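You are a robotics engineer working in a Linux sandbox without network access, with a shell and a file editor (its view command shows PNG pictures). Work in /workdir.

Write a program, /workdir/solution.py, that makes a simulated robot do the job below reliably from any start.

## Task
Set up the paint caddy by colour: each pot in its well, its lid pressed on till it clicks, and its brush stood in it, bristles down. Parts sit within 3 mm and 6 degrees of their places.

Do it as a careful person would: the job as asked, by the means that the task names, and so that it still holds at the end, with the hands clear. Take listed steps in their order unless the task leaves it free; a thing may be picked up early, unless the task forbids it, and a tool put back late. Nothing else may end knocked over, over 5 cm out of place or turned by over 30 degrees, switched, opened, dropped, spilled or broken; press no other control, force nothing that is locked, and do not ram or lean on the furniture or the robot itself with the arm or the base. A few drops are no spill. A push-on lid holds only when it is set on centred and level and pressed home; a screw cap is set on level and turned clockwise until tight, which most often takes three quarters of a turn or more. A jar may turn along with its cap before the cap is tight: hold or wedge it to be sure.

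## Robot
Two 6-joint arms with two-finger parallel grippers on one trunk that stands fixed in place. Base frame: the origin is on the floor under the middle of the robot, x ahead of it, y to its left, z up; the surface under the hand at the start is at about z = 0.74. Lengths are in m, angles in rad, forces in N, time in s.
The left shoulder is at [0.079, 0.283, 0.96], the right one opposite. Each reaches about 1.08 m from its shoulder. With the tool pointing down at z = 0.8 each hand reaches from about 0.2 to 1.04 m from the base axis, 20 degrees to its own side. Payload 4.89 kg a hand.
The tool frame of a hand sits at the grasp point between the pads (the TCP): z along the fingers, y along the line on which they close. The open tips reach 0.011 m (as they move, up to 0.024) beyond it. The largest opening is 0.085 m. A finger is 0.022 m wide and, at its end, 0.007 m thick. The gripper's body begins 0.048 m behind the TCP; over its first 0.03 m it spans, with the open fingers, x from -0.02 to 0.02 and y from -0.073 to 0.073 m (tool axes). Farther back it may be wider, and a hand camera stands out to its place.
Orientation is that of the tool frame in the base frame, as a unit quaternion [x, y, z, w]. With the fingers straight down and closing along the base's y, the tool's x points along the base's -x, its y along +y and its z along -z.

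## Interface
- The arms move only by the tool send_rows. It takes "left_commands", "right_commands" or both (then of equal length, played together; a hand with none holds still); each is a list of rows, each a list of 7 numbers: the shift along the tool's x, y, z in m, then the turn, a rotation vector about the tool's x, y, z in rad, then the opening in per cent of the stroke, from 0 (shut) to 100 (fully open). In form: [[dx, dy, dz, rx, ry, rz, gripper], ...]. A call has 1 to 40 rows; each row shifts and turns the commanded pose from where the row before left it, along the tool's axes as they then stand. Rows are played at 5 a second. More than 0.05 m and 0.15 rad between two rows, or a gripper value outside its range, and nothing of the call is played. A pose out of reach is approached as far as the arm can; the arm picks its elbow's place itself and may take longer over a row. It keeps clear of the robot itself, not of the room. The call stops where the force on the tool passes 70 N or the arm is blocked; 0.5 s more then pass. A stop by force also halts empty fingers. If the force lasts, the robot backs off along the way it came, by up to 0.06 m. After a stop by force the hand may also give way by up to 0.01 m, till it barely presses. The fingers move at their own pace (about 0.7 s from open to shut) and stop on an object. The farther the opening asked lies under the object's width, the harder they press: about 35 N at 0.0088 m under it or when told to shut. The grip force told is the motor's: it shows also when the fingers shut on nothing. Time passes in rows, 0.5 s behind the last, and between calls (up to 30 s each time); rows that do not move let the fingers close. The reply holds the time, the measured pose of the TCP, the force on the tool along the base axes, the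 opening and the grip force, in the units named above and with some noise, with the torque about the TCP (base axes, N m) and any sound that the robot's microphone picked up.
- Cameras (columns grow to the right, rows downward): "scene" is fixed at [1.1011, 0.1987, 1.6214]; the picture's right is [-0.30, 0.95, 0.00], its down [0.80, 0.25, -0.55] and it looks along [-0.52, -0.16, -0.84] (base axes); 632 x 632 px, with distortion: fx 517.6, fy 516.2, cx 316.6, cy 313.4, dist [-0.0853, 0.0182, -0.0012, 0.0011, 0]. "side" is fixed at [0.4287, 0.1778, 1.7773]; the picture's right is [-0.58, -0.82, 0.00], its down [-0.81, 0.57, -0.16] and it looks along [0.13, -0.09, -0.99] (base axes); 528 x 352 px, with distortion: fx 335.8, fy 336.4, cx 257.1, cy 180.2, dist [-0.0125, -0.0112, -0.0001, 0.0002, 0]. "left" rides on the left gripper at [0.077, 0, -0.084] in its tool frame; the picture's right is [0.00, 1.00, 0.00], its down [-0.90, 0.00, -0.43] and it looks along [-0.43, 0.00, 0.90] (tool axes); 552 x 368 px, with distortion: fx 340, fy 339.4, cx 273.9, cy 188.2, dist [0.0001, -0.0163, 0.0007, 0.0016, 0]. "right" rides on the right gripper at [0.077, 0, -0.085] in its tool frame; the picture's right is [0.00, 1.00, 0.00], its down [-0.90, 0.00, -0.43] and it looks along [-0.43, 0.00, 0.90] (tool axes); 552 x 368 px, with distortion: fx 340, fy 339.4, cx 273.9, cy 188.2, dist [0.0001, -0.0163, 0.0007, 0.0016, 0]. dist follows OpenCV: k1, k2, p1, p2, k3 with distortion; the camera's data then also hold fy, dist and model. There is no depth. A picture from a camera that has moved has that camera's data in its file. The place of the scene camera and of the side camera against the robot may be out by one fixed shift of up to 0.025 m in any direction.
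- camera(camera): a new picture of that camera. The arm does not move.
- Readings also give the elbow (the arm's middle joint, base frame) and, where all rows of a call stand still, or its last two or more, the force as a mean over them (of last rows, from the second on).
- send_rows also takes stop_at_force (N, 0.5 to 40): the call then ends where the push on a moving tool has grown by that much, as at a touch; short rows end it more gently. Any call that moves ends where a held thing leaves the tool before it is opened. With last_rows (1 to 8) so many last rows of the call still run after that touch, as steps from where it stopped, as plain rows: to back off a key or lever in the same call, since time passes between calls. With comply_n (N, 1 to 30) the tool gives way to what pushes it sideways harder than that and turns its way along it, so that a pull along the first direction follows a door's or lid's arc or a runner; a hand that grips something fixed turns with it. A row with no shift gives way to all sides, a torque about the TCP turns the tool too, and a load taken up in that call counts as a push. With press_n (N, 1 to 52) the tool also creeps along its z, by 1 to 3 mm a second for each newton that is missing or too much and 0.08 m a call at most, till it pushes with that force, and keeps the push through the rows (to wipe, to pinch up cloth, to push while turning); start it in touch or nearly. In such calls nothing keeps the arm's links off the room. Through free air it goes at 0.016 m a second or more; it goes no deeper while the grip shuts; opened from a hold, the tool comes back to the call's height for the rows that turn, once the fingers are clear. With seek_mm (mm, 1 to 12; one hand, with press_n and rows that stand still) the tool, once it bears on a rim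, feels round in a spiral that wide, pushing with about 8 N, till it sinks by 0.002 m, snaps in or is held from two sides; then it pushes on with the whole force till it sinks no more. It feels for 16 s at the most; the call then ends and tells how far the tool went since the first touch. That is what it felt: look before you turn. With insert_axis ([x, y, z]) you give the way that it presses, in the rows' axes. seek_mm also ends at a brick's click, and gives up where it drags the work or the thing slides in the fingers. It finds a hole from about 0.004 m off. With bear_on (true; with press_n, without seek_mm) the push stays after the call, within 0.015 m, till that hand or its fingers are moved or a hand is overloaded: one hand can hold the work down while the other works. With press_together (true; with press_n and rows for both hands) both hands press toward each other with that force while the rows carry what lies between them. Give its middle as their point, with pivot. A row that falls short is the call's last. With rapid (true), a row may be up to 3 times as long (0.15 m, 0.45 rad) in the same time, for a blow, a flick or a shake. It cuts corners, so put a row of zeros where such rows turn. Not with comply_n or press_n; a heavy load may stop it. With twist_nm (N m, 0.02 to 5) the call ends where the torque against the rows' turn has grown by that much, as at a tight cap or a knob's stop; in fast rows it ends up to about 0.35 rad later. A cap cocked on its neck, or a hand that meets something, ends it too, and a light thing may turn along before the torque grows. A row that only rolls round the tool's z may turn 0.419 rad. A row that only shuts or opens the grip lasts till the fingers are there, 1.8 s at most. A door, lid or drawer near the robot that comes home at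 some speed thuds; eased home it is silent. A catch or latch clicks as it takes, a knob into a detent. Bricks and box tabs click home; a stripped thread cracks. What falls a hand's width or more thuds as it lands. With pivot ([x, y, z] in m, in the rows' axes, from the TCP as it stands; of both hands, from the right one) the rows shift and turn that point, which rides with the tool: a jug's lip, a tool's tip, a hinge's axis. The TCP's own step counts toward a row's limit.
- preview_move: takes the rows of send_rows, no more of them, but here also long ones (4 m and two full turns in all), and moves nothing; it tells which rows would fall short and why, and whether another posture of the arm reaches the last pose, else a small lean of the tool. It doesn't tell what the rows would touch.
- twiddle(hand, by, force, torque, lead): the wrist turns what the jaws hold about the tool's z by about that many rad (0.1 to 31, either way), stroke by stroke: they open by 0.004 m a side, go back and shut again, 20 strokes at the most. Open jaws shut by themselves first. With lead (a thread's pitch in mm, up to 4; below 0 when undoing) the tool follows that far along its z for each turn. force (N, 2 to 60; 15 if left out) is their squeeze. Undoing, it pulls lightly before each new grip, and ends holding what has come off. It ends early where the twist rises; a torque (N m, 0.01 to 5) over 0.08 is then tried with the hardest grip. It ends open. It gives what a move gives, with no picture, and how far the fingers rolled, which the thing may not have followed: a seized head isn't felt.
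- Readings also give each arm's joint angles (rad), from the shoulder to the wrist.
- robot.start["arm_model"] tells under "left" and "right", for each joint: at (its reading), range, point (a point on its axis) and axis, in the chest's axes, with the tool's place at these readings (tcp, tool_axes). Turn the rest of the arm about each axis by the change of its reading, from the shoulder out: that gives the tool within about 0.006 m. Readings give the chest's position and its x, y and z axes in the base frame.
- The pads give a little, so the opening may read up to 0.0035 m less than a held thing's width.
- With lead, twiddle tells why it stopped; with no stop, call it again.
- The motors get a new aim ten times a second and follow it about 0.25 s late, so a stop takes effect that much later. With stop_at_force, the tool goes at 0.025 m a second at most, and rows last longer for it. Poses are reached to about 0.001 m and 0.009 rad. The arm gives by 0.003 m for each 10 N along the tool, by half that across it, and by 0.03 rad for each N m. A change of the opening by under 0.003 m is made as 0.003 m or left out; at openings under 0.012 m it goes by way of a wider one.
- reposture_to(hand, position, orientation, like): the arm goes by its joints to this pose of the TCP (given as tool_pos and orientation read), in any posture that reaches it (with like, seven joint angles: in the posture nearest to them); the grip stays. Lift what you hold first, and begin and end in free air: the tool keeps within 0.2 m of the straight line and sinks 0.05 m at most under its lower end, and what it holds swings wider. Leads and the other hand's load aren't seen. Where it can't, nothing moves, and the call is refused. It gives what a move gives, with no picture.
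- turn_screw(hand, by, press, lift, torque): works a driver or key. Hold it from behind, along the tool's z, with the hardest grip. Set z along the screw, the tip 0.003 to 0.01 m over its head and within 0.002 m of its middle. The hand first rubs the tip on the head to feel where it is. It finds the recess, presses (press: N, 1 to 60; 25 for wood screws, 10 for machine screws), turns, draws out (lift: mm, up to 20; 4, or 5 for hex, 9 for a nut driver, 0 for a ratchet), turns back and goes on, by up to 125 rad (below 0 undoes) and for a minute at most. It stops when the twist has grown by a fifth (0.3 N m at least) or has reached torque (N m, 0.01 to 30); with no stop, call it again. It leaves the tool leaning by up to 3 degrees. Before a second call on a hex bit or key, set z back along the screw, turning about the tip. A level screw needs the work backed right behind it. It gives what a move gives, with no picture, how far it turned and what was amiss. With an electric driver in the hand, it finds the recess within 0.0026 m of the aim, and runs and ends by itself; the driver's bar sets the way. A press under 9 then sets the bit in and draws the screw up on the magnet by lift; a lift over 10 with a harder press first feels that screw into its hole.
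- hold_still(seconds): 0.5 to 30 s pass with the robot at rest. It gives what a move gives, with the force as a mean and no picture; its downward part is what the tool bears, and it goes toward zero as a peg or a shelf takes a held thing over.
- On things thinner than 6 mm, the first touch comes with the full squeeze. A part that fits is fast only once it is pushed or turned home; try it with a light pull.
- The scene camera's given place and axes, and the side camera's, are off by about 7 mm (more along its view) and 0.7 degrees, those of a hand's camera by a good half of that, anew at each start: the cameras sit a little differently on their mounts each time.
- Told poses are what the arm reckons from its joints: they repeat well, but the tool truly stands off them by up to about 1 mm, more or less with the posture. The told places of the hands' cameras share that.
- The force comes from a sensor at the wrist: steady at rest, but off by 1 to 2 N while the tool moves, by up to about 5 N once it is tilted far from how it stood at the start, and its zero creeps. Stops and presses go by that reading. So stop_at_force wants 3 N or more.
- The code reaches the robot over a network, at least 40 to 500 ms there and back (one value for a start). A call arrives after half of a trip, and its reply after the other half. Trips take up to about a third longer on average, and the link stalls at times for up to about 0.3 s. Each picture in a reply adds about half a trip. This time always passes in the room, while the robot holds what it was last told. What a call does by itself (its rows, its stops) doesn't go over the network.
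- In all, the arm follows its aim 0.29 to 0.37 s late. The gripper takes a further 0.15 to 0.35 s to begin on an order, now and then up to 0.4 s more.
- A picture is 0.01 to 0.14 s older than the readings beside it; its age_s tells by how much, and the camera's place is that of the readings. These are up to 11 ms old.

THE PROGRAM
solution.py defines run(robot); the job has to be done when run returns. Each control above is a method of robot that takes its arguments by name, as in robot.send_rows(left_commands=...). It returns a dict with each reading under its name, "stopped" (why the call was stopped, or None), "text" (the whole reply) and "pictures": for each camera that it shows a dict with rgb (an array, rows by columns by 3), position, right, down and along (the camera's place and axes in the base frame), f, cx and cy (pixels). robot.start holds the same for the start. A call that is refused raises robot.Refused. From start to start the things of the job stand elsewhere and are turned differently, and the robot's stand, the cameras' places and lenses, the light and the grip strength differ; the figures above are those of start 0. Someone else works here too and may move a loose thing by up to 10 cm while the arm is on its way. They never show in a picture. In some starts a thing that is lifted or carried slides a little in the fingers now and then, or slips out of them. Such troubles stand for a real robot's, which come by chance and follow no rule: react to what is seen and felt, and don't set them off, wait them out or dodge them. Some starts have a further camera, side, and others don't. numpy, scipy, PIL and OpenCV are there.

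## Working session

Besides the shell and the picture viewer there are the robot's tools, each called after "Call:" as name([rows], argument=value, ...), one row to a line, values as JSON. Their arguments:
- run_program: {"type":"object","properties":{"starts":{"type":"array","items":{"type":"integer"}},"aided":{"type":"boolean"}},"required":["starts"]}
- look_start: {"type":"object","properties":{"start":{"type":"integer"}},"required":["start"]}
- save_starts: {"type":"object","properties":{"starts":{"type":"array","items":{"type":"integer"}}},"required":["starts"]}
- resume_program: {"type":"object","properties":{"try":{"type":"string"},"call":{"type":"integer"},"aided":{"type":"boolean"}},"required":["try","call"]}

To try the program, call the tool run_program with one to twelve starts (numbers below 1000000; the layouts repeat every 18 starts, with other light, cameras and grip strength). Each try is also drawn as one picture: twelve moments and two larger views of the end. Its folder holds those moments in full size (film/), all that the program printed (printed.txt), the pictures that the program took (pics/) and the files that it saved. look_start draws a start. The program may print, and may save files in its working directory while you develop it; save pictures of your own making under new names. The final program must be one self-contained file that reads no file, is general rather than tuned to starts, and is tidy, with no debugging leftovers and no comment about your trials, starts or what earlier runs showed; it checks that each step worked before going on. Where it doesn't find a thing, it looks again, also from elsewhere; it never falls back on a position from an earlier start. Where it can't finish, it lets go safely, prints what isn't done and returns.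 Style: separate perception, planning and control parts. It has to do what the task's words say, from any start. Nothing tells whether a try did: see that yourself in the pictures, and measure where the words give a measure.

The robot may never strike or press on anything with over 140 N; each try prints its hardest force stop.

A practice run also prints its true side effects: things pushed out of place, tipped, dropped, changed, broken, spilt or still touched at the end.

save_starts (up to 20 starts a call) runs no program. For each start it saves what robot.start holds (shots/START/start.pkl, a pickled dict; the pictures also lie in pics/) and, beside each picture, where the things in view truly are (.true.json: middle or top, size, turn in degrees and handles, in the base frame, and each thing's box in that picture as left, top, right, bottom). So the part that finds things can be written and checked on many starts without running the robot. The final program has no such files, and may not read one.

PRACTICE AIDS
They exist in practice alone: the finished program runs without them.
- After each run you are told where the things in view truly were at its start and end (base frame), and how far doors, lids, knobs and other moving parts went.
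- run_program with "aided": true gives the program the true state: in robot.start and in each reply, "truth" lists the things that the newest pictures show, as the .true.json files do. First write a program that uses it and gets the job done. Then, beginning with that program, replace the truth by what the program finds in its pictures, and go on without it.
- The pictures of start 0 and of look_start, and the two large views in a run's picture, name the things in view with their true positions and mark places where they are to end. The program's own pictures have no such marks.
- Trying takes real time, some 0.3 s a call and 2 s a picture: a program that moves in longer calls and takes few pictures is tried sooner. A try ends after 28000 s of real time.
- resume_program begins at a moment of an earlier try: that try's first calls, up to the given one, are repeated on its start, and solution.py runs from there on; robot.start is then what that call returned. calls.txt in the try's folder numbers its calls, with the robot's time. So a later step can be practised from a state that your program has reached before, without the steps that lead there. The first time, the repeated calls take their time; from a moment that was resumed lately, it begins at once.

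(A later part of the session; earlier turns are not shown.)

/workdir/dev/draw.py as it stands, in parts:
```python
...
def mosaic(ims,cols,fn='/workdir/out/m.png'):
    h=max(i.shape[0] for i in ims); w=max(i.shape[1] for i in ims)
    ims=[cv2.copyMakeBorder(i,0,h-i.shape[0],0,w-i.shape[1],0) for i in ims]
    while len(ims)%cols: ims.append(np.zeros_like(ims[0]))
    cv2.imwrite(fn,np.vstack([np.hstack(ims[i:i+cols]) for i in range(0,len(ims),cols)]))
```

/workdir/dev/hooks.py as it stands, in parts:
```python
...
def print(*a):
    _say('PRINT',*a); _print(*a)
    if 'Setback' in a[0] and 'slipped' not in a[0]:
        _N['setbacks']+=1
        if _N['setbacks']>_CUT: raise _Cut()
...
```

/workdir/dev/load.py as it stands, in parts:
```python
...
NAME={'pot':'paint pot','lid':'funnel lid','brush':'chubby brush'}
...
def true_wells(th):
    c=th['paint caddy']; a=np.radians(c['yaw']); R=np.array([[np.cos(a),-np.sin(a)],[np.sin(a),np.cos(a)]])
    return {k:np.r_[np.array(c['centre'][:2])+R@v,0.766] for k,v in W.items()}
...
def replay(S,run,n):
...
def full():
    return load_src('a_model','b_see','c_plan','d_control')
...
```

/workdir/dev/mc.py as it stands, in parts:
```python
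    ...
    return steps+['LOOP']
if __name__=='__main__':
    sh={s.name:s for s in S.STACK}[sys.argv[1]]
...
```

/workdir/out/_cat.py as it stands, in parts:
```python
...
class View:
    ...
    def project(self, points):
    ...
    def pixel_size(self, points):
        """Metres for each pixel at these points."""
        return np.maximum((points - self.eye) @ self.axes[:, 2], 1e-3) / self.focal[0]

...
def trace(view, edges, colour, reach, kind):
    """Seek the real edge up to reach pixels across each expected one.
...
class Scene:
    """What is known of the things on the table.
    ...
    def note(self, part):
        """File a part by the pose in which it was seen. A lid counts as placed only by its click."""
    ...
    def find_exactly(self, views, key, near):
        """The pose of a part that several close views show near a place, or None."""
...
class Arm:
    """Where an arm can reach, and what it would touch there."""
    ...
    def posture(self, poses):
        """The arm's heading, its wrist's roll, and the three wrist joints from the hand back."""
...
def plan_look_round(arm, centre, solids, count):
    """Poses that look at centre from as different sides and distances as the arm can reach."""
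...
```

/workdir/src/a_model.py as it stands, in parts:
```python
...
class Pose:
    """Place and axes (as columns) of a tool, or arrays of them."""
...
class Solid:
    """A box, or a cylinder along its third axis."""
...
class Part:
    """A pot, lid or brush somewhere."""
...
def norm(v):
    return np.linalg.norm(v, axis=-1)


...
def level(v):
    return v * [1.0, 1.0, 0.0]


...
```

```bash
cd /workdir; grep -h -B3 -A3 "does not reach" runs/017_start*/trace.txt | cut -c1-220 | head -40; echo; grep -H "slipped out" runs/01[56]*/trace.txt runs/017*/trace.txt | cut -c1-140; cat dev/kin.py | head -80
```

```text
  #317 t543 r n16 d223.6 g100  pos [0.3725, -0.3367, 1.0265] F [0.8, 0.0, 0.6] w 0.0852 0.0 
  #318 t544 r n1 d28.1 g100  pos [0.3714, -0.3366, 1.0204] F [0.8, -0.6, 1.8] w 0.0852 0.0 
  #319 t545 r n1 d22.0 g100  pos [0.3715, -0.3364, 1.0172] F [0.6, -0.2, 1.7] w 0.0852 0.0 
PRINT Setback: the right hand does not reach where it is sent.
  #320 t546 r n2 d50.0 g100  pos [0.3709, -0.3366, 1.0678] F [1.0, 0.0, 0.5] w 0.0852 0.1 
search orange pot
survey
--
  #365 t629 r n16 d223.1 g100  pos [0.3717, -0.3361, 1.043] F [1.3, -0.5, 1.7] w 0.0852 0.1 
  #366 t630 r n1 d27.8 g100  pos [0.3718, -0.3361, 1.0362] F [1.0, -1.5, 2.2] w 0.0852 0.1 
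  #367 t631 r n1 d21.0 g100  pos [0.3708, -0.3355, 1.0312] F [1.1, -1.1, 1.9] w 0.0852 0.1 
PRINT Setback: the right hand does not reach where it is sent.
  #368 t632 r n2 d50.0 g100  pos [0.3709, -0.3361, 1.0809] F [1.2, 0.0, 1.2] w 0.0852 0.0 
search orange pot
survey
--
  #441 t769 r n16 d221.8 g100  pos [0.3718, -0.336, 1.0309] F [1.1, -0.6, 2.1] w 0.0852 0.1 
  #442 t770 r n1 d27.3 g100  pos [0.3716, -0.3365, 1.0233] F [0.0, 0.3, 1.7] w 0.0852 0.1 
  #443 t771 r n1 d19.7 g100  pos [0.3705, -0.3359, 1.0172] F [-0.1, -0.6, 2.7] w 0.0852 0.1 
PRINT Setback: the right hand does not reach where it is sent.
  #444 t772 r n2 d50.0 g100  pos [0.3705, -0.3361, 1.0668] F [-0.2, -0.5, 1.8] w 0.0852 0.1 
search orange pot
survey
--
  #244 t436 r n16 d222.4 g100  pos [0.372, -0.3363, 1.0333] F [-0.1, -0.8, -1.1] w 0.0852 0.1 
  #245 t438 r n1 d27.9 g100  pos [0.3709, -0.3366, 1.0265] F [0.4, -1.2, -0.2] w 0.0852 0.2 
  #246 t439 r n1 d21.0 g100  pos [0.3708, -0.3364, 1.0222] F [0.1, -1.5, -0.6] w 0.0852 0.0 
PRINT Setback: the right hand does not reach where it is sent.
  #247 t440 r n2 d50.0 g100  pos [0.3705, -0.3365, 1.0724] F [-0.7, -0.4, -0.7] w 0.0852 0.1 
search blue pot
survey
--
  #537 t968 r n16 d222.6 g100  pos [0.3728, -0.3362, 1.0262] F [0.2, -0.9, -0.4] w 0.0852 0.2 
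  #538 t970 r n1 d26.4 g100  pos [0.3719, -0.336, 1.0182] F [-0.1, -0.9, 0.1] w 0.0852 0.0 
  #539 t971 r n1 d18.3 g100  pos [0.3715, -0.3367, 1.0141] F [0.3, -0.9, -0.1] w 0.0852 0.1 
PRINT Setback: the right hand does not reach where it is sent.
  #540 t972 r n2 d50.0 g100  pos [0.3706, -0.3365, 1.0641] F [-0.1, -0.9, -0.6] w 0.0852 0.0 
search orange pot
survey

runs/015_start10/trace.txt:PRINT Setback: the green brush has slipped out of the fingers.
runs/015_start14/trace.txt:PRINT Setback: the orange lid has slipped out of the fingers.
import numpy as np, pickle, json, glob
from scipy.spatial.transform import Rotation as Rot
d=pickle.load(open('shots/0/start.pkl','rb'))
for h in ('left','right'):
    m=d['arm_model'][h]
    idx=[0,1,3,4,5,6]
    P=np.array(m['point'])[idx]; A=np.array(m['axis'])[idx]
    print(h,[np.round(np.linalg.norm(np.cross(P[i+1]-P[i],A[i])),4) for i in range(5)], np.round((P-P[0])@A[1],4), np.linalg.norm(np.array(m['tcp'])-P[5]))
W={'red':(-.088,.038),'yellow':(0,.038),'blue':(.088,.038),'orange':(-.044,-.037),'green':(.044,-.037)}
for s in range(18):
    th={}
    for f in glob.glob(f'shots/{s}/pics/*.true.json'):
        for t in json.load(open(f))['things']: th[t['name']]=t
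    c=th['paint caddy']; a=np.radians(c['yaw']); R=np.array([[np.cos(a),-np.sin(a)],[np.sin(a),np.cos(a)]])
    out=[]
    for n,t in th.items():
        if n=='paint caddy': continue
        w=np.array(c['centre'][:2])+R@W[n.split()[0]]
        best=min((max(np.linalg.norm(w-b),np.linalg.norm(np.array(t['centre'][:2])-b)),h) for h,b in (('L',(.06,.42)),('R',(.06,-.42))))
        out.append((round(float(best[0]),3),best[1],n))
    print(s,[sorted([o for o in out if o[2].endswith(k)])[-1] for k in ('pot','lid','brush')])
```

```bash
cd /workdir/dev; cat > t21.py <<'E'
from load import *
S=full()
import os
rows=[]
for run in sorted(os.listdir('../runs')):
    f=f'../runs/{run}/views.pkl'
    if not os.path.exists(f): continue
    try: L=pickle.load(open(f,'rb'))
    except Exception as e: continue
    for e in L:
        if not isinstance(e,dict) or 'pose' not in e: continue
        arm=S.Arm(e['side']); p=S.Pose(*e['pose']); h,roll,j=arm.posture(p)
        rows.append((S.norm(j[2]-arm.base),run,e['side'],p.position.round(3),p.axes[:,2].round(2),j[0].round(3),round(float(roll),2)))
rows.sort(key=lambda r:r[0])
for r in rows[:14]: print(r)
arm=S.Arm('right')
for p in S.plan_look_round(arm,np.array([0.5,-0.26,0.765]),[S.Solid(np.array([0.5,-0.26,0.765]), np.eye(3), (0.06, 0.04), cylinder=True)],4):
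    h,roll,j=arm.posture(p); print(S.norm(j[2]-arm.base),p.position.round(3),p.axes[:,2].round(2),j.round(3).tolist(),roll,h)
d=pickle.load(open('../shots/0/start.pkl','rb')); print(d['arm_model']['right'])
E
python t21.py
```

```text
(np.float64(0.1862220530706288), '017_start8', 'left', array([0.431, 0.191, 0.866]), array([ 0.38, -0.48, -0.79]), array([0.339, 0.308, 1.057]), 1.41)
(np.float64(0.19456019507723168), '017_start6', 'left', array([0.455, 0.211, 0.855]), array([ 0.41, -0.46, -0.79]), array([0.355, 0.322, 1.045]), 1.43)
(np.float64(0.19458922686711425), '017_start5', 'left', array([0.488, 0.298, 0.864]), array([ 0.5 , -0.36, -0.79]), array([0.367, 0.385, 1.055]), 1.43)
(np.float64(0.1967817314768811), '017_start6', 'left', array([0.455, 0.21 , 0.862]), array([ 0.41, -0.46, -0.79]), array([0.355, 0.32 , 1.053]), 1.44)
(np.float64(0.2103393509569516), '017_start5', 'left', array([0.519, 0.378, 0.854]), array([ 0.56, -0.27, -0.79]), array([0.385, 0.443, 1.044]), 1.45)
(np.float64(0.21804971207699175), '017_start3', 'right', array([ 0.492, -0.26 ,  0.803]), array([ 0.78, -0.04, -0.63]), array([ 0.303, -0.249,  0.955]), -0.12)
(np.float64(0.22184733259391815), '017_start5', 'right', array([ 0.485, -0.255,  0.804]), array([ 0.77, -0.09, -0.63]), array([ 0.298, -0.232,  0.957]), -0.22)
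(np.float64(0.22814801774145002), '017_start5', 'right', array([ 0.425, -0.37 ,  0.986]), array([ 0.49,  0.23, -0.84]), array([ 0.307, -0.425,  1.19 ]), 2.04)
(np.float64(0.22832131214914067), '017_start3', 'right', array([ 0.384, -0.333,  1.   ]), array([ 0.46,  0.28, -0.84]), array([ 0.273, -0.4  ,  1.203]), 2.15)
(np.float64(0.23669444537808296), '017_start8', 'left', array([0.439, 0.116, 0.853]), array([ 0.31, -0.53, -0.79]), array([0.363, 0.245, 1.043]), 1.48)
(np.float64(0.23908619061440353), '017_start5', 'left', array([0.538, 0.333, 0.867]), array([ 0.53, -0.32, -0.79]), array([0.41 , 0.411, 1.057]), 1.49)
(np.float64(0.23969580888269845), '017_start3', 'left', array([0.537, 0.332, 0.866]), array([ 0.52, -0.32, -0.79]), array([0.41 , 0.41 , 1.057]), 1.48)
(np.float64(0.24018017569068328), '017_start3', 'right', array([ 0.375, -0.337,  1.014]), array([ 0.46,  0.28, -0.84]), array([ 0.262, -0.404,  1.218]), 2.19)
(np.float64(0.24123044054150472), '017_start3', 'left', array([0.542, 0.336, 0.858]), array([ 0.53, -0.32, -0.79]), array([0.413, 0.413, 1.049]), 1.48)
0.42918180207180917 [ 0.505 -0.233  0.872] [-0.04 -0.24 -0.97] [[0.515, -0.174, 1.106], [0.418, -0.197, 1.116], [0.449, -0.328, 1.116]] -1.9863730349602966 0.23333490754369285
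0.6314091546064439 [ 0.59  -0.226  1.028] [-0.32 -0.12 -0.94] [[0.668, -0.197, 1.255], [0.574, -0.211, 1.289], [0.593, -0.343, 1.289]] 0.2028977984101371 0.14289974536458874
0.22667646148214285 [ 0.37  -0.337  1.001] [ 0.46  0.27 -0.84] [[0.257, -0.403, 1.204], [0.18, -0.344, 1.181], [0.099, -0.45, 1.181]] 2.2176686470990528 -0.6579248574965394
0.2529210016629806 [ 0.441 -0.227  0.852] [ 0.54 -0.3  -0.79] [[0.311, -0.153, 1.042], [0.228, -0.192, 1.001], [0.286, -0.313, 1.001]] 1.4449947508714789 0.44123648545103195
{'at': [0.3173, 0.15917, 0.0, 1.51564, 1.67639, 1.57132, 0.31748], 'range': [[-2.96706, 2.96706], [-1.65806, 1.95477], [0.0, 0.0], [0.03491, 2.86234], [-1.15192, 4.76475], [-2.96706, 2.96706], [-3.05433, 3.05433]], 'point': [[0.06, -0.42, 0.0], [0.0169, -0.2889, 0.0], [0.0169, -0.2889, 0.0], [0.1218, -0.3923, 0.4196], [0.4922, -0.2707, 0.3789], [0.4526, -0.15, 0.3789], [0.5478, -0.1188, 0.279]], 'axis': [[0.0, 0.0, 1.0], [-0.312, 0.9501, 0.0], [0.0, 0.0, 0.0], [-0.312, 0.9501, 0.0], [0.312, -0.9501, 0.0], [-0.9501, -0.312, -0.0015], [0.0015, 0.0, -1.0]], 'slides': [False, False, False, False, False, False, False], 'tcp': [0.548, -0.1188, 0.137], 'tool_axes': [[-1.0, 0.0002, -0.0015], [0.0002, 1.0, 0.0], [0.0015, 0.0, -1.0]]}
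```

```bash
cd /workdir/dev; grep -n -E "^search|looked|exactly|cam |rough|^survey|endsurvey" ../runs/017_start3/trace.txt | awk '/search green lid/{c++} c>=1' | head -120 | cut -c1-170
```

```text
1072:search green lid
1078:  #822 cam right
1081:  #825 cam right
1083:  #827 cam right
1086:  #830 cam right
1087:   looked [0.63, -0.071, 0.78] 4
1089:   exactly None o0.33 m0.11 x0.89 tilt 20.1  o0.75 m1.00 x0.00 tilt 0.0 e truth ([0.597, 0.072, 0.751], 'tilt', 180, 'yaw', -167.0)
1090:   rough [[0.597, 0.069, 0.763]] truth ([0.597, 0.072, 0.751], 'tilt', 180, 'yaw', -167.0)
1096:  #836 cam left
1099:  #839 cam left
1102:  #842 cam left
1105:  #845 cam left
1106:   looked [0.597, 0.069, 0.763] 4
1107:   exactly None o0.87 m0.00 x0.00 tilt 178.7 o0.33 m0.85 x0.15 tilt 6.6 e truth ([0.597, 0.072, 0.751], 'tilt', 180, 'yaw', -167.0)
1108:   rough [[0.596, 0.068, 0.76]] truth ([0.597, 0.072, 0.751], 'tilt', 180, 'yaw', -167.0)
1109:survey
1113:  #849 cam left
1115:  #851 cam left
1117:  #853 cam left
1119:  #855 cam left
1121:  #857 cam left
1126:  #862 cam right
1128:  #864 cam right
1130:  #866 cam right
1132:  #868 cam right
1134:  #870 cam right
1135:   endsurvey
1136:   rough [[0.596, 0.073, 0.765]] truth ([0.597, 0.072, 0.751], 'tilt', 180, 'yaw', -167.0)
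1141:  #875 cam left
1144:  #878 cam left
1147:  #881 cam left
1150:  #884 cam left
1151:   looked [0.596, 0.073, 0.765] 4
1152:   exactly None o0.81 m0.00 x0.00 tilt 178.8 o0.30 m0.92 x0.08 tilt 4.1 e truth ([0.597, 0.072, 0.751], 'tilt', 180, 'yaw', -167.0)
1153:   rough [[0.595, 0.068, 0.76]] truth ([0.597, 0.072, 0.751], 'tilt', 180, 'yaw', -167.0)
1156:  #887 cam left
1159:  #890 cam left
1162:  #893 cam left
1165:  #896 cam left
1166:   looked [0.617, -0.034, 0.78] 4
1168:   exactly None o0.28 m0.12 x0.88 tilt 10.9  o1.00 m1.00 x0.00 tilt 0.0 e truth ([0.597, 0.072, 0.751], 'tilt', 180, 'yaw', -167.0)
1169:   rough [[0.596, 0.074, 0.761]] truth ([0.597, 0.072, 0.751], 'tilt', 180, 'yaw', -167.0)
1172:  #899 cam left
1175:  #902 cam left
1178:  #905 cam left
1181:  #908 cam left
1182:   looked [0.596, 0.074, 0.761] 4
1183:   exactly None o0.81 m0.00 x0.00 tilt 178.7 o0.26 m0.90 x0.10 tilt 2.8 e truth ([0.597, 0.072, 0.751], 'tilt', 180, 'yaw', -167.0)
1184:   rough [[0.594, 0.068, 0.76]] truth ([0.597, 0.072, 0.751], 'tilt', 180, 'yaw', -167.0)
1187:search green lid
1188:survey
1191:  #912 cam left
1193:  #914 cam left
1195:  #916 cam left
1197:  #918 cam left
1199:  #920 cam left
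1204:  #925 cam right
1206:  #927 cam right
1208:  #929 cam right
1210:  #931 cam right
1212:  #933 cam right
1213:   endsurvey
1214:   rough [[0.597, 0.074, 0.765]] truth ([0.597, 0.072, 0.751], 'tilt', 180, 'yaw', -167.0)
1219:  #938 cam left
1222:  #941 cam left
1225:  #944 cam left
1228:  #947 cam left
1229:   looked [0.597, 0.074, 0.765] 4
1230:   exactly None o0.83 m0.00 x0.00 tilt 178.6 o0.28 m0.91 x0.09 tilt 2.7 e truth ([0.597, 0.072, 0.751], 'tilt', 180, 'yaw', -167.0)
1231:   rough [[0.595, 0.068, 0.76]] truth ([0.597, 0.072, 0.751], 'tilt', 180, 'yaw', -167.0)
1234:  #950 cam left
1238:  #954 cam left
1241:  #957 cam left
1244:  #960 cam left
1245:   looked [0.617, -0.034, 0.78] 4
1247:   exactly None o0.25 m0.11 x0.89 tilt 11.1  o1.00 m1.00 x0.00 tilt 0.0 e truth ([0.597, 0.072, 0.751], 'tilt', 180, 'yaw', -167.0)
1248:   rough [[0.596, 0.075, 0.76]] truth ([0.597, 0.072, 0.751], 'tilt', 180, 'yaw', -167.0)
1251:  #963 cam left
1254:  #966 cam left
1257:  #969 cam left
1260:  #972 cam left
1261:   looked [0.596, 0.075, 0.76] 4
1262:   exactly green lid o0.86 m0.00 x0.00 tilt 178.6 o0.48 m0.68 x0.32 tilt 13.1  truth ([0.597, 0.072, 0.751], 'tilt', 180, 'yaw', -167.0)
1271:  #978 cam left
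1279:  #984 cam left
1284:search green lid
1288:  #992 cam left
1291:  #995 cam left
1294:  #998 cam left
1297:  #1001 cam left
1298:   looked [0.6, 0.301, 0.772] 4
1299:   exactly None o0.88 m0.00 x1.00 tilt 90.9  o0.97 m0.43 x0.57 tilt 89.6  truth ([0.601, 0.302, 0.768], 'tilt', 90, 'yaw', -86.0)
1300:   rough [[0.6, 0.302, 0.771]] truth ([0.601, 0.302, 0.768], 'tilt', 90, 'yaw', -86.0)
1301:survey
1304:  #1004 cam left
1306:  #1006 cam left
1308:  #1008 cam left
1310:  #1010 cam left
1312:  #1012 cam left
1317:  #1017 cam right
1319:  #1019 cam right
1321:  #1021 cam right
1323:  #1023 cam right
1325:  #1025 cam right
1326:   endsurvey
1327:   rough [[0.6, 0.3, 0.784]] truth ([0.601, 0.302, 0.768], 'tilt', 90, 'yaw', -86.0)
1332:  #1030 cam left
1335:  #1033 cam left
1338:  #1036 cam left
1341:  #1039 cam left
1342:   looked [0.6, 0.3, 0.78] 4
1343:   exactly None o0.85 m0.00 x1.00 tilt 90.8  o0.96 m0.37 x0.63 tilt 89.6  truth ([0.601, 0.302, 0.768], 'tilt', 90, 'yaw', -86.0)
1344:   rough [[0.599, 0.302, 0.771]] truth ([0.601, 0.302, 0.768], 'tilt', 90, 'yaw', -86.0)
1347:  #1042 cam left
1350:  #1045 cam left
1353:  #1048 cam left
1356:  #1051 cam left
1357:   looked [0.617, -0.034, 0.78] 4
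1359:   exactly None o0.30 m0.09 x0.91 tilt 31.0  o1.00 m1.00 x0.00 tilt 0.0 e truth ([0.601, 0.302, 0.768], 'tilt', 90, 'yaw', -86.0)
1360:   rough [[0.603, 0.282, 0.776]] truth ([0.601, 0.302, 0.768], 'tilt', 90, 'yaw', -86.0)
```

```bash
cd /workdir/dev; cat > t22.py <<'E'
from load import *; from draw import *
import cv2
S=full()
def crop(v,c,r=0.045,out=300):
    px=v.project(c); s=r/v.pixel_size(c)
    M=np.array([[2*s/out,0,px[0]-s],[0,2*s/out,px[1]-s]])
    im=cv2.warpAffine(v.rgb,M,(out,out),flags=cv2.WARP_INVERSE_MAP|cv2.INTER_CUBIC)
    return np.ascontiguousarray((np.sqrt((im/1.3).clip(0,1))*255).astype(np.uint8)[...,::-1])
if __name__=='__main__':
  ims=[]
  for run,ns,c in [('017_start3',(836,839,842,845),(0.597,0.072,0.751)),('017_start3',(992,995,998,1001),(0.601,0.302,0.768)),('017_start3',(1030,1033,1036,1039),(0.601,0.302,0.768))]:
    for n in ns:
        v,_,t=replay(S,run,n); ims.append(crop(v,np.array(c)))
  mosaic(ims,4)
E
python t22.py
```

```text
(no output)
```

View /workdir/out/m.png

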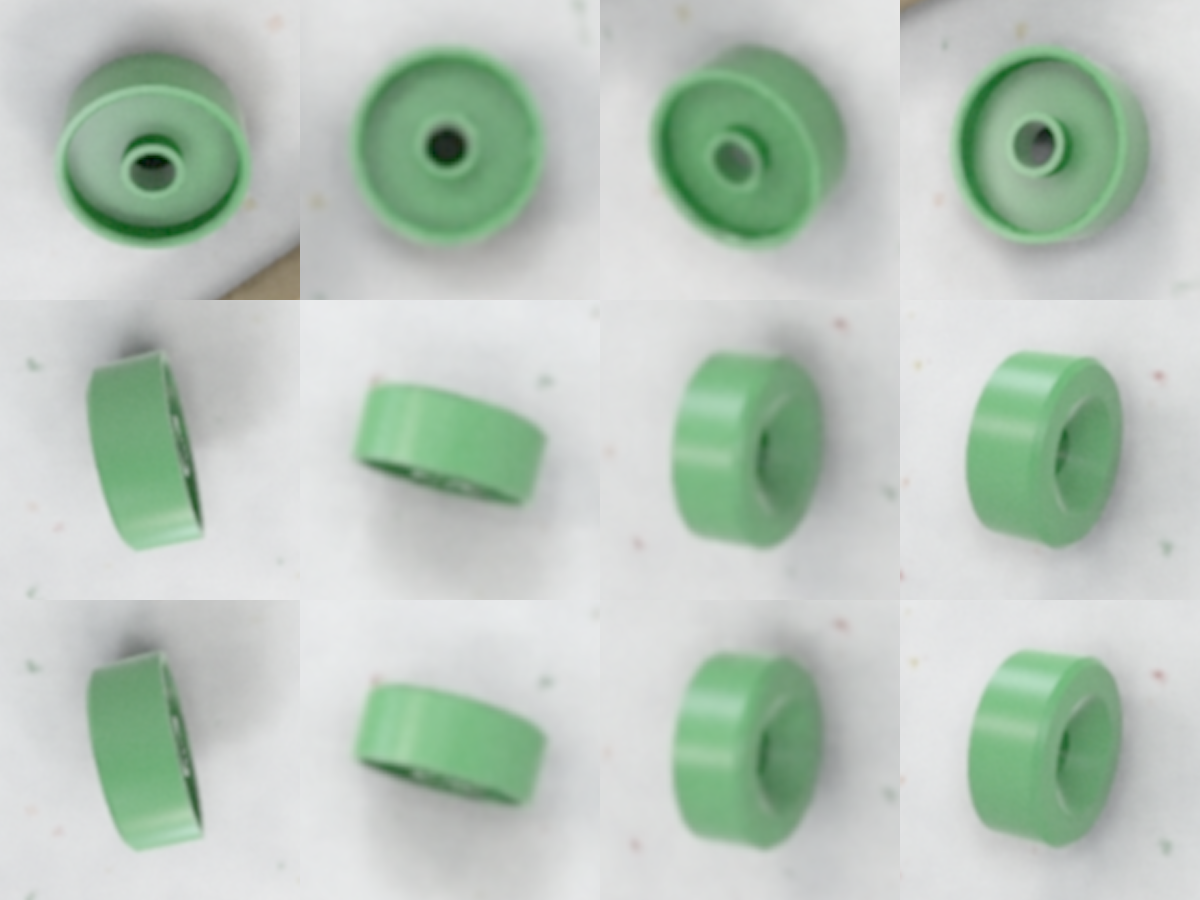

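```bash
cd /workdir/dev; cat > rs.py <<'E'
"""replay the find_exactly calls of recorded runs"""
from load import *; from draw import *
import re, ast, sys
S=full()
SH={s.name:s for s in S.STACK}
def cases(run):
    key=None; cams=[]; out=[]
    for l in open(f'/workdir/runs/{run}/trace.txt'):
        m=re.match(r'search (\w+) (\w+)',l)
        if m: key=(SH[m[2]],m[1])
        m=re.match(r'  #(\d+) cam',l)
        if m: cams.append(int(m[1]))
        m=re.match(r'   looked (\[.*\]) (\d+)',l)
        if m: place=np.array(ast.literal_eval(m[1])); ns=cams[-int(m[2]):]
        if l.startswith('   exactly'): out.append((run,key,place,ns,l.split()[1]))
    return out
def scene(tr,key):
    sc=S.Scene(); sc.wells=true_wells(tr); sc.clicked=set(S.COLOURS)
    for k in S.ALL_KEYS:
        t=tr.get(f'{k[1]} {NAME[k[0].name]}')
        if k==key or t is None or t['centre'][2]<0.7: continue
        a,y=np.radians(t['tilt']),np.radians(t['yaw']); ax=np.array([np.sin(y)*np.sin(a),-np.cos(y)*np.sin(a),np.cos(a)])
        sc.note(S.Part(*k,np.array(t['centre'])-ax*k[0].height/2,ax))
    return sc
def run_case(c):
    run,key,place,ns,old=c
    vs=[replay(S,run,n) for n in ns]; tr=vs[-1][2]; views=[v for v,_,_ in vs]
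    t=tr[f'{key[1]} {NAME[key[0].name]}']
    return scene(tr,key),views,t
if __name__=='__main__':
    want=sys.argv[1]; LAST=[]
    fp=S.fit_part
    def f(*a,**k):
        s=fp(*a,**k); LAST.append(s); return s
    S.fit_part=f
    for run in sys.argv[2:]:
        for c in cases(run):
            if c[1][0].name not in want: continue
            sc,views,t=run_case(c); d=S.norm(S.level(np.array(t['centre'])-c[2]))
            if t['centre'][2]<0.7: continue
            LAST.clear(); t0=time.time(); p=sc.find_exactly(views,c[1],c[2])
            ok=p is not None and S.norm(p.middle-t['centre'])<0.0045 and abs(np.degrees(p.tilt)-t['tilt'])<6
            tag='ok  ' if ok else ('far ' if d>0.055 else 'MISS') if p is None else 'BAD '
            print(tag,run,c[3][0],c[1][1],c[1][0].name,f'd{d:.3f} tilt {t["tilt"]}',p and (((p.middle-t['centre'])*1e3).round(1).tolist(),round(np.degrees(p.tilt))),'|',*[f'o{s.outline:.2f} m{s.mouth:.2f} x{s.mouth_missing:.2f} t{np.degrees(s.part.tilt):.0f};' for s in LAST[-4:]],f'{time.time()-t0:.1f}s',flush=True)
E
(python rs.py lid 017_start3 017_start8 > ../out/a.txt &  python rs.py lid 017_start5 017_start6 016_start3 016_start8 015_start14 > ../out/b.txt; wait); cat ../out/a.txt ../out/b.txt | cut -c1-200
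```

```text
ok   017_start3 628 red lid d0.036 tilt 0 ([0.4, 1.5, 0.0], 1) | o0.94 m0.93 x0.07 t1; o0.94 m0.00 x0.00 t179; 1.1s
far  017_start3 688 orange lid d0.072 tilt 0 None | 0.6s
ok   017_start3 700 orange lid d0.002 tilt 0 ([0.1, 1.1, 0.2], 0) | o0.98 m0.96 x0.04 t0; o0.99 m0.00 x0.00 t179; 1.0s
ok   017_start3 757 yellow lid d0.035 tilt 0 ([0.3, 1.2, -0.0], 0) | o0.98 m1.00 x0.00 t0; o0.98 m0.00 x0.00 t180; 0.9s
far  017_start3 822 green lid d0.147 tilt 180 None | o0.29 m0.14 x0.86 t20; 0.6s
MISS 017_start3 836 green lid d0.003 tilt 180 None | o0.29 m0.91 x0.09 t3; o0.84 m0.00 x0.00 t179; 0.9s
MISS 017_start3 875 green lid d0.001 tilt 180 None | o0.29 m0.83 x0.17 t9; o0.82 m0.00 x0.00 t179; 0.8s
far  017_start3 887 green lid d0.108 tilt 180 None | o0.28 m0.05 x0.95 t28; 0.1s
MISS 017_start3 899 green lid d0.002 tilt 180 None | o0.27 m0.90 x0.10 t3; o0.84 m0.00 x0.00 t179; 0.9s
MISS 017_start3 938 green lid d0.002 tilt 180 None | o0.27 m0.92 x0.08 t3; o0.82 m0.00 x0.00 t179; 0.8s
far  017_start3 950 green lid d0.108 tilt 180 None | o0.28 m0.10 x0.90 t13; 0.4s
MISS 017_start3 963 green lid d0.003 tilt 180 None | o0.30 m0.90 x0.10 t5; o0.85 m0.00 x0.00 t179; 0.9s
MISS 017_start3 992 green lid d0.001 tilt 90 None | o0.97 m0.44 x0.56 t90; o0.88 m0.00 x1.00 t91; 1.0s
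MISS 017_start3 1030 green lid d0.002 tilt 90 None | o0.97 m0.37 x0.63 t90; o0.85 m0.00 x1.00 t91; 0.9s
far  017_start3 1042 green lid d0.336 tilt 90 None | o0.25 m0.13 x0.87 t14; 0.3s
MISS 017_start3 1054 green lid d0.020 tilt 90 None | o0.98 m0.39 x0.61 t90; o0.86 m0.00 x1.00 t91; 0.8s
far  017_start3 1083 blue lid d0.094 tilt 122 None | o0.15 m0.29 x0.71 t69; 0.5s
MISS 017_start3 1095 blue lid d0.011 tilt 122 None | o0.52 m0.38 x0.62 t68; o0.99 m0.00 x0.47 t121; 1.0s
BAD  017_start3 1124 blue lid d0.004 tilt 180 ([0.3, 1.4, 7.7], 13) | o0.57 m0.70 x0.30 t13; o0.95 m0.00 x0.00 t179; 0.9s
BAD  017_start3 1171 blue lid d0.003 tilt 180 ([0.0, 1.1, 8.0], 2) | o0.46 m0.92 x0.08 t2; o0.95 m0.00 x0.00 t179; 1.1s
MISS 017_start3 1201 blue lid d0.004 tilt 90 None | o0.89 m0.15 x0.85 t90; o0.97 m0.00 x1.00 t90; 0.8s
MISS 017_start3 1241 blue lid d0.001 tilt 90 None | o0.90 m0.17 x0.83 t90; o0.97 m0.01 x0.99 t90; 0.8s
MISS 017_start3 1253 blue lid d0.009 tilt 90 None | o0.91 m0.15 x0.85 t90; o0.94 m0.00 x1.00 t90; 0.7s
far  017_start3 1265 blue lid d0.209 tilt 90 None | o0.20 m0.07 x0.93 t16; 0.1s
MISS 017_start3 1277 blue lid d0.018 tilt 90 None | o0.89 m0.15 x0.85 t90; o0.97 m0.00 x1.00 t90; 0.7s
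MISS 017_start3 1316 blue lid d0.002 tilt 90 None | o0.90 m0.15 x0.85 t90; o0.94 m0.01 x0.99 t90; 0.8s
MISS 017_start3 1328 blue lid d0.008 tilt 90 None | o0.93 m0.16 x0.84 t90; o0.95 m0.01 x0.99 t90; 0.7s
far  017_start3 1340 blue lid d0.209 tilt 90 None | o0.19 m0.06 x0.94 t7; 0.1s
MISS 017_start3 1352 blue lid d0.019 tilt 90 None | o0.87 m0.16 x0.84 t90; o0.97 m0.01 x0.99 t90; 0.7s
MISS 017_start3 1600 green lid d0.000 tilt 90 None | o0.97 m0.37 x0.63 t90; o0.87 m0.00 x1.00 t91; 0.8s
MISS 017_start3 1612 green lid d0.008 tilt 90 None | o0.95 m0.42 x0.58 t90; o0.85 m0.00 x1.00 t91; 0.8s
far  017_start3 1624 green lid d0.339 tilt 90 None | o0.30 m0.13 x0.87 t18; 0.1s
MISS 017_start3 1636 green lid d0.022 tilt 90 None | o0.96 m0.42 x0.58 t90; o0.85 m0.00 x1.00 t91; 0.8s
MISS 017_start3 1676 green lid d0.002 tilt 90 None | o0.96 m0.31 x0.69 t90; o0.86 m0.00 x1.00 t91; 0.8s
far  017_start3 1689 green lid d0.339 tilt 90 None | o0.30 m0.10 x0.90 t25; 0.2s
MISS 017_start3 1701 green lid d0.022 tilt 90 None | o0.97 m0.36 x0.64 t90; o0.85 m0.00 x1.00 t91; 0.8s
far  017_start5 640 green lid d0.078 tilt 180 None | o0.29 m0.05 x0.95 t14; 0.5s
ok   017_start5 651 green lid d0.003 tilt 180 ([-1.0, 0.2, -0.7], 178) | o0.60 m0.46 x0.54 t13; o0.83 m0.00 x0.00 t178; 1.2s
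MISS 017_start5 680 green lid d0.003 tilt 90 None | o0.89 m0.21 x0.79 t90; o0.93 m0.05 x0.95 t90; 1.0s
MISS 017_start5 718 green lid d0.001 tilt 90 None | o0.89 m0.21 x0.79 t90; o0.91 m0.00 x1.00 t90; 1.0s
MISS 017_start5 730 green lid d0.007 tilt 90 None | o0.88 m0.17 x0.83 t90; o0.94 m0.03 x0.97 t90; 0.8s
far  017_start5 742 green lid d0.316 tilt 90 None | o0.39 m0.03 x0.97 t16; 0.6s
MISS 017_start5 781 green lid d0.001 tilt 90 None | o0.90 m0.21 x0.79 t90; o0.95 m0.00 x1.00 t90; 1.2s
MISS 017_start5 793 green lid d0.012 tilt 90 None | o0.89 m0.19 x0.81 t90; o0.91 m0.03 x0.97 t90; 1.0s
far  017_start5 805 green lid d0.316 tilt 90 None | o0.36 m0.03 x0.97 t10; 0.1s
ok   017_start5 835 yellow lid d0.006 tilt 0 ([1.9, 0.9, 0.1], 0) | o0.22 m0.13 x0.87 t23; o0.68 m1.00 x0.00 t0; o0.65 m0.00 x0.00 t179; 1.0s
ok   017_start5 889 red lid d0.006 tilt 44 ([2.3, 0.5, 0.4], 44) | o0.21 m0.08 x0.92 t23; o0.85 m0.96 x0.04 t44; o0.90 m0.00 x0.00 t136; 0.9s
far  017_start6 542 yellow lid d0.147 tilt 180 None | o0.06 m0.17 x0.83 t6; 0.1s
BAD  017_start6 557 yellow lid d0.010 tilt 180 ([1.2, -0.5, 8.4], 1) | o0.49 m1.00 x0.00 t1; o0.98 m0.00 x0.00 t180; 1.2s
BAD  017_start6 594 yellow lid d0.004 tilt 180 ([2.0, -0.5, 8.4], 1) | o0.50 m0.98 x0.02 t1; o1.00 m0.00 x0.00 t180; 1.0s
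BAD  017_start6 646 yellow lid d0.002 tilt 180 ([0.3, -0.9, 8.4], 1) | o0.50 m1.00 x0.00 t1; o0.99 m0.00 x0.00 t179; 1.1s
BAD  017_start6 693 yellow lid d0.008 tilt 180 ([1.3, -0.8, 8.5], 1) | o0.50 m0.99 x0.01 t1; o1.00 m0.00 x0.00 t179; 0.9s
BAD  017_start6 748 yellow lid d0.001 tilt 180 ([1.4, -0.8, 8.6], 0) | o0.49 m0.99 x0.01 t0; o0.97 m0.00 x0.00 t180; 0.8s
far  017_start6 803 blue lid d0.165 tilt 180 None | 0.2s
BAD  017_start6 816 blue lid d0.034 tilt 180 ([-1.2, 0.4, 7.8], 13) | o0.56 m0.77 x0.23 t13; o0.89 m0.00 x0.00 t180; 0.9sTraceback (most recent call last):
  File "/workdir/dev/rs.py", line 37, in <module>
    for c in cases(run):
             ~~~~~^^^^^
  File "/workdir/dev/rs.py", line 15, in cases
    if l.startswith('   exactly'): out.append((run,key,place,ns,l.split()[1]))
                                                       ^^^^^
UnboundLocalError: cannot access local variable 'place' where it is not associated with a value
```

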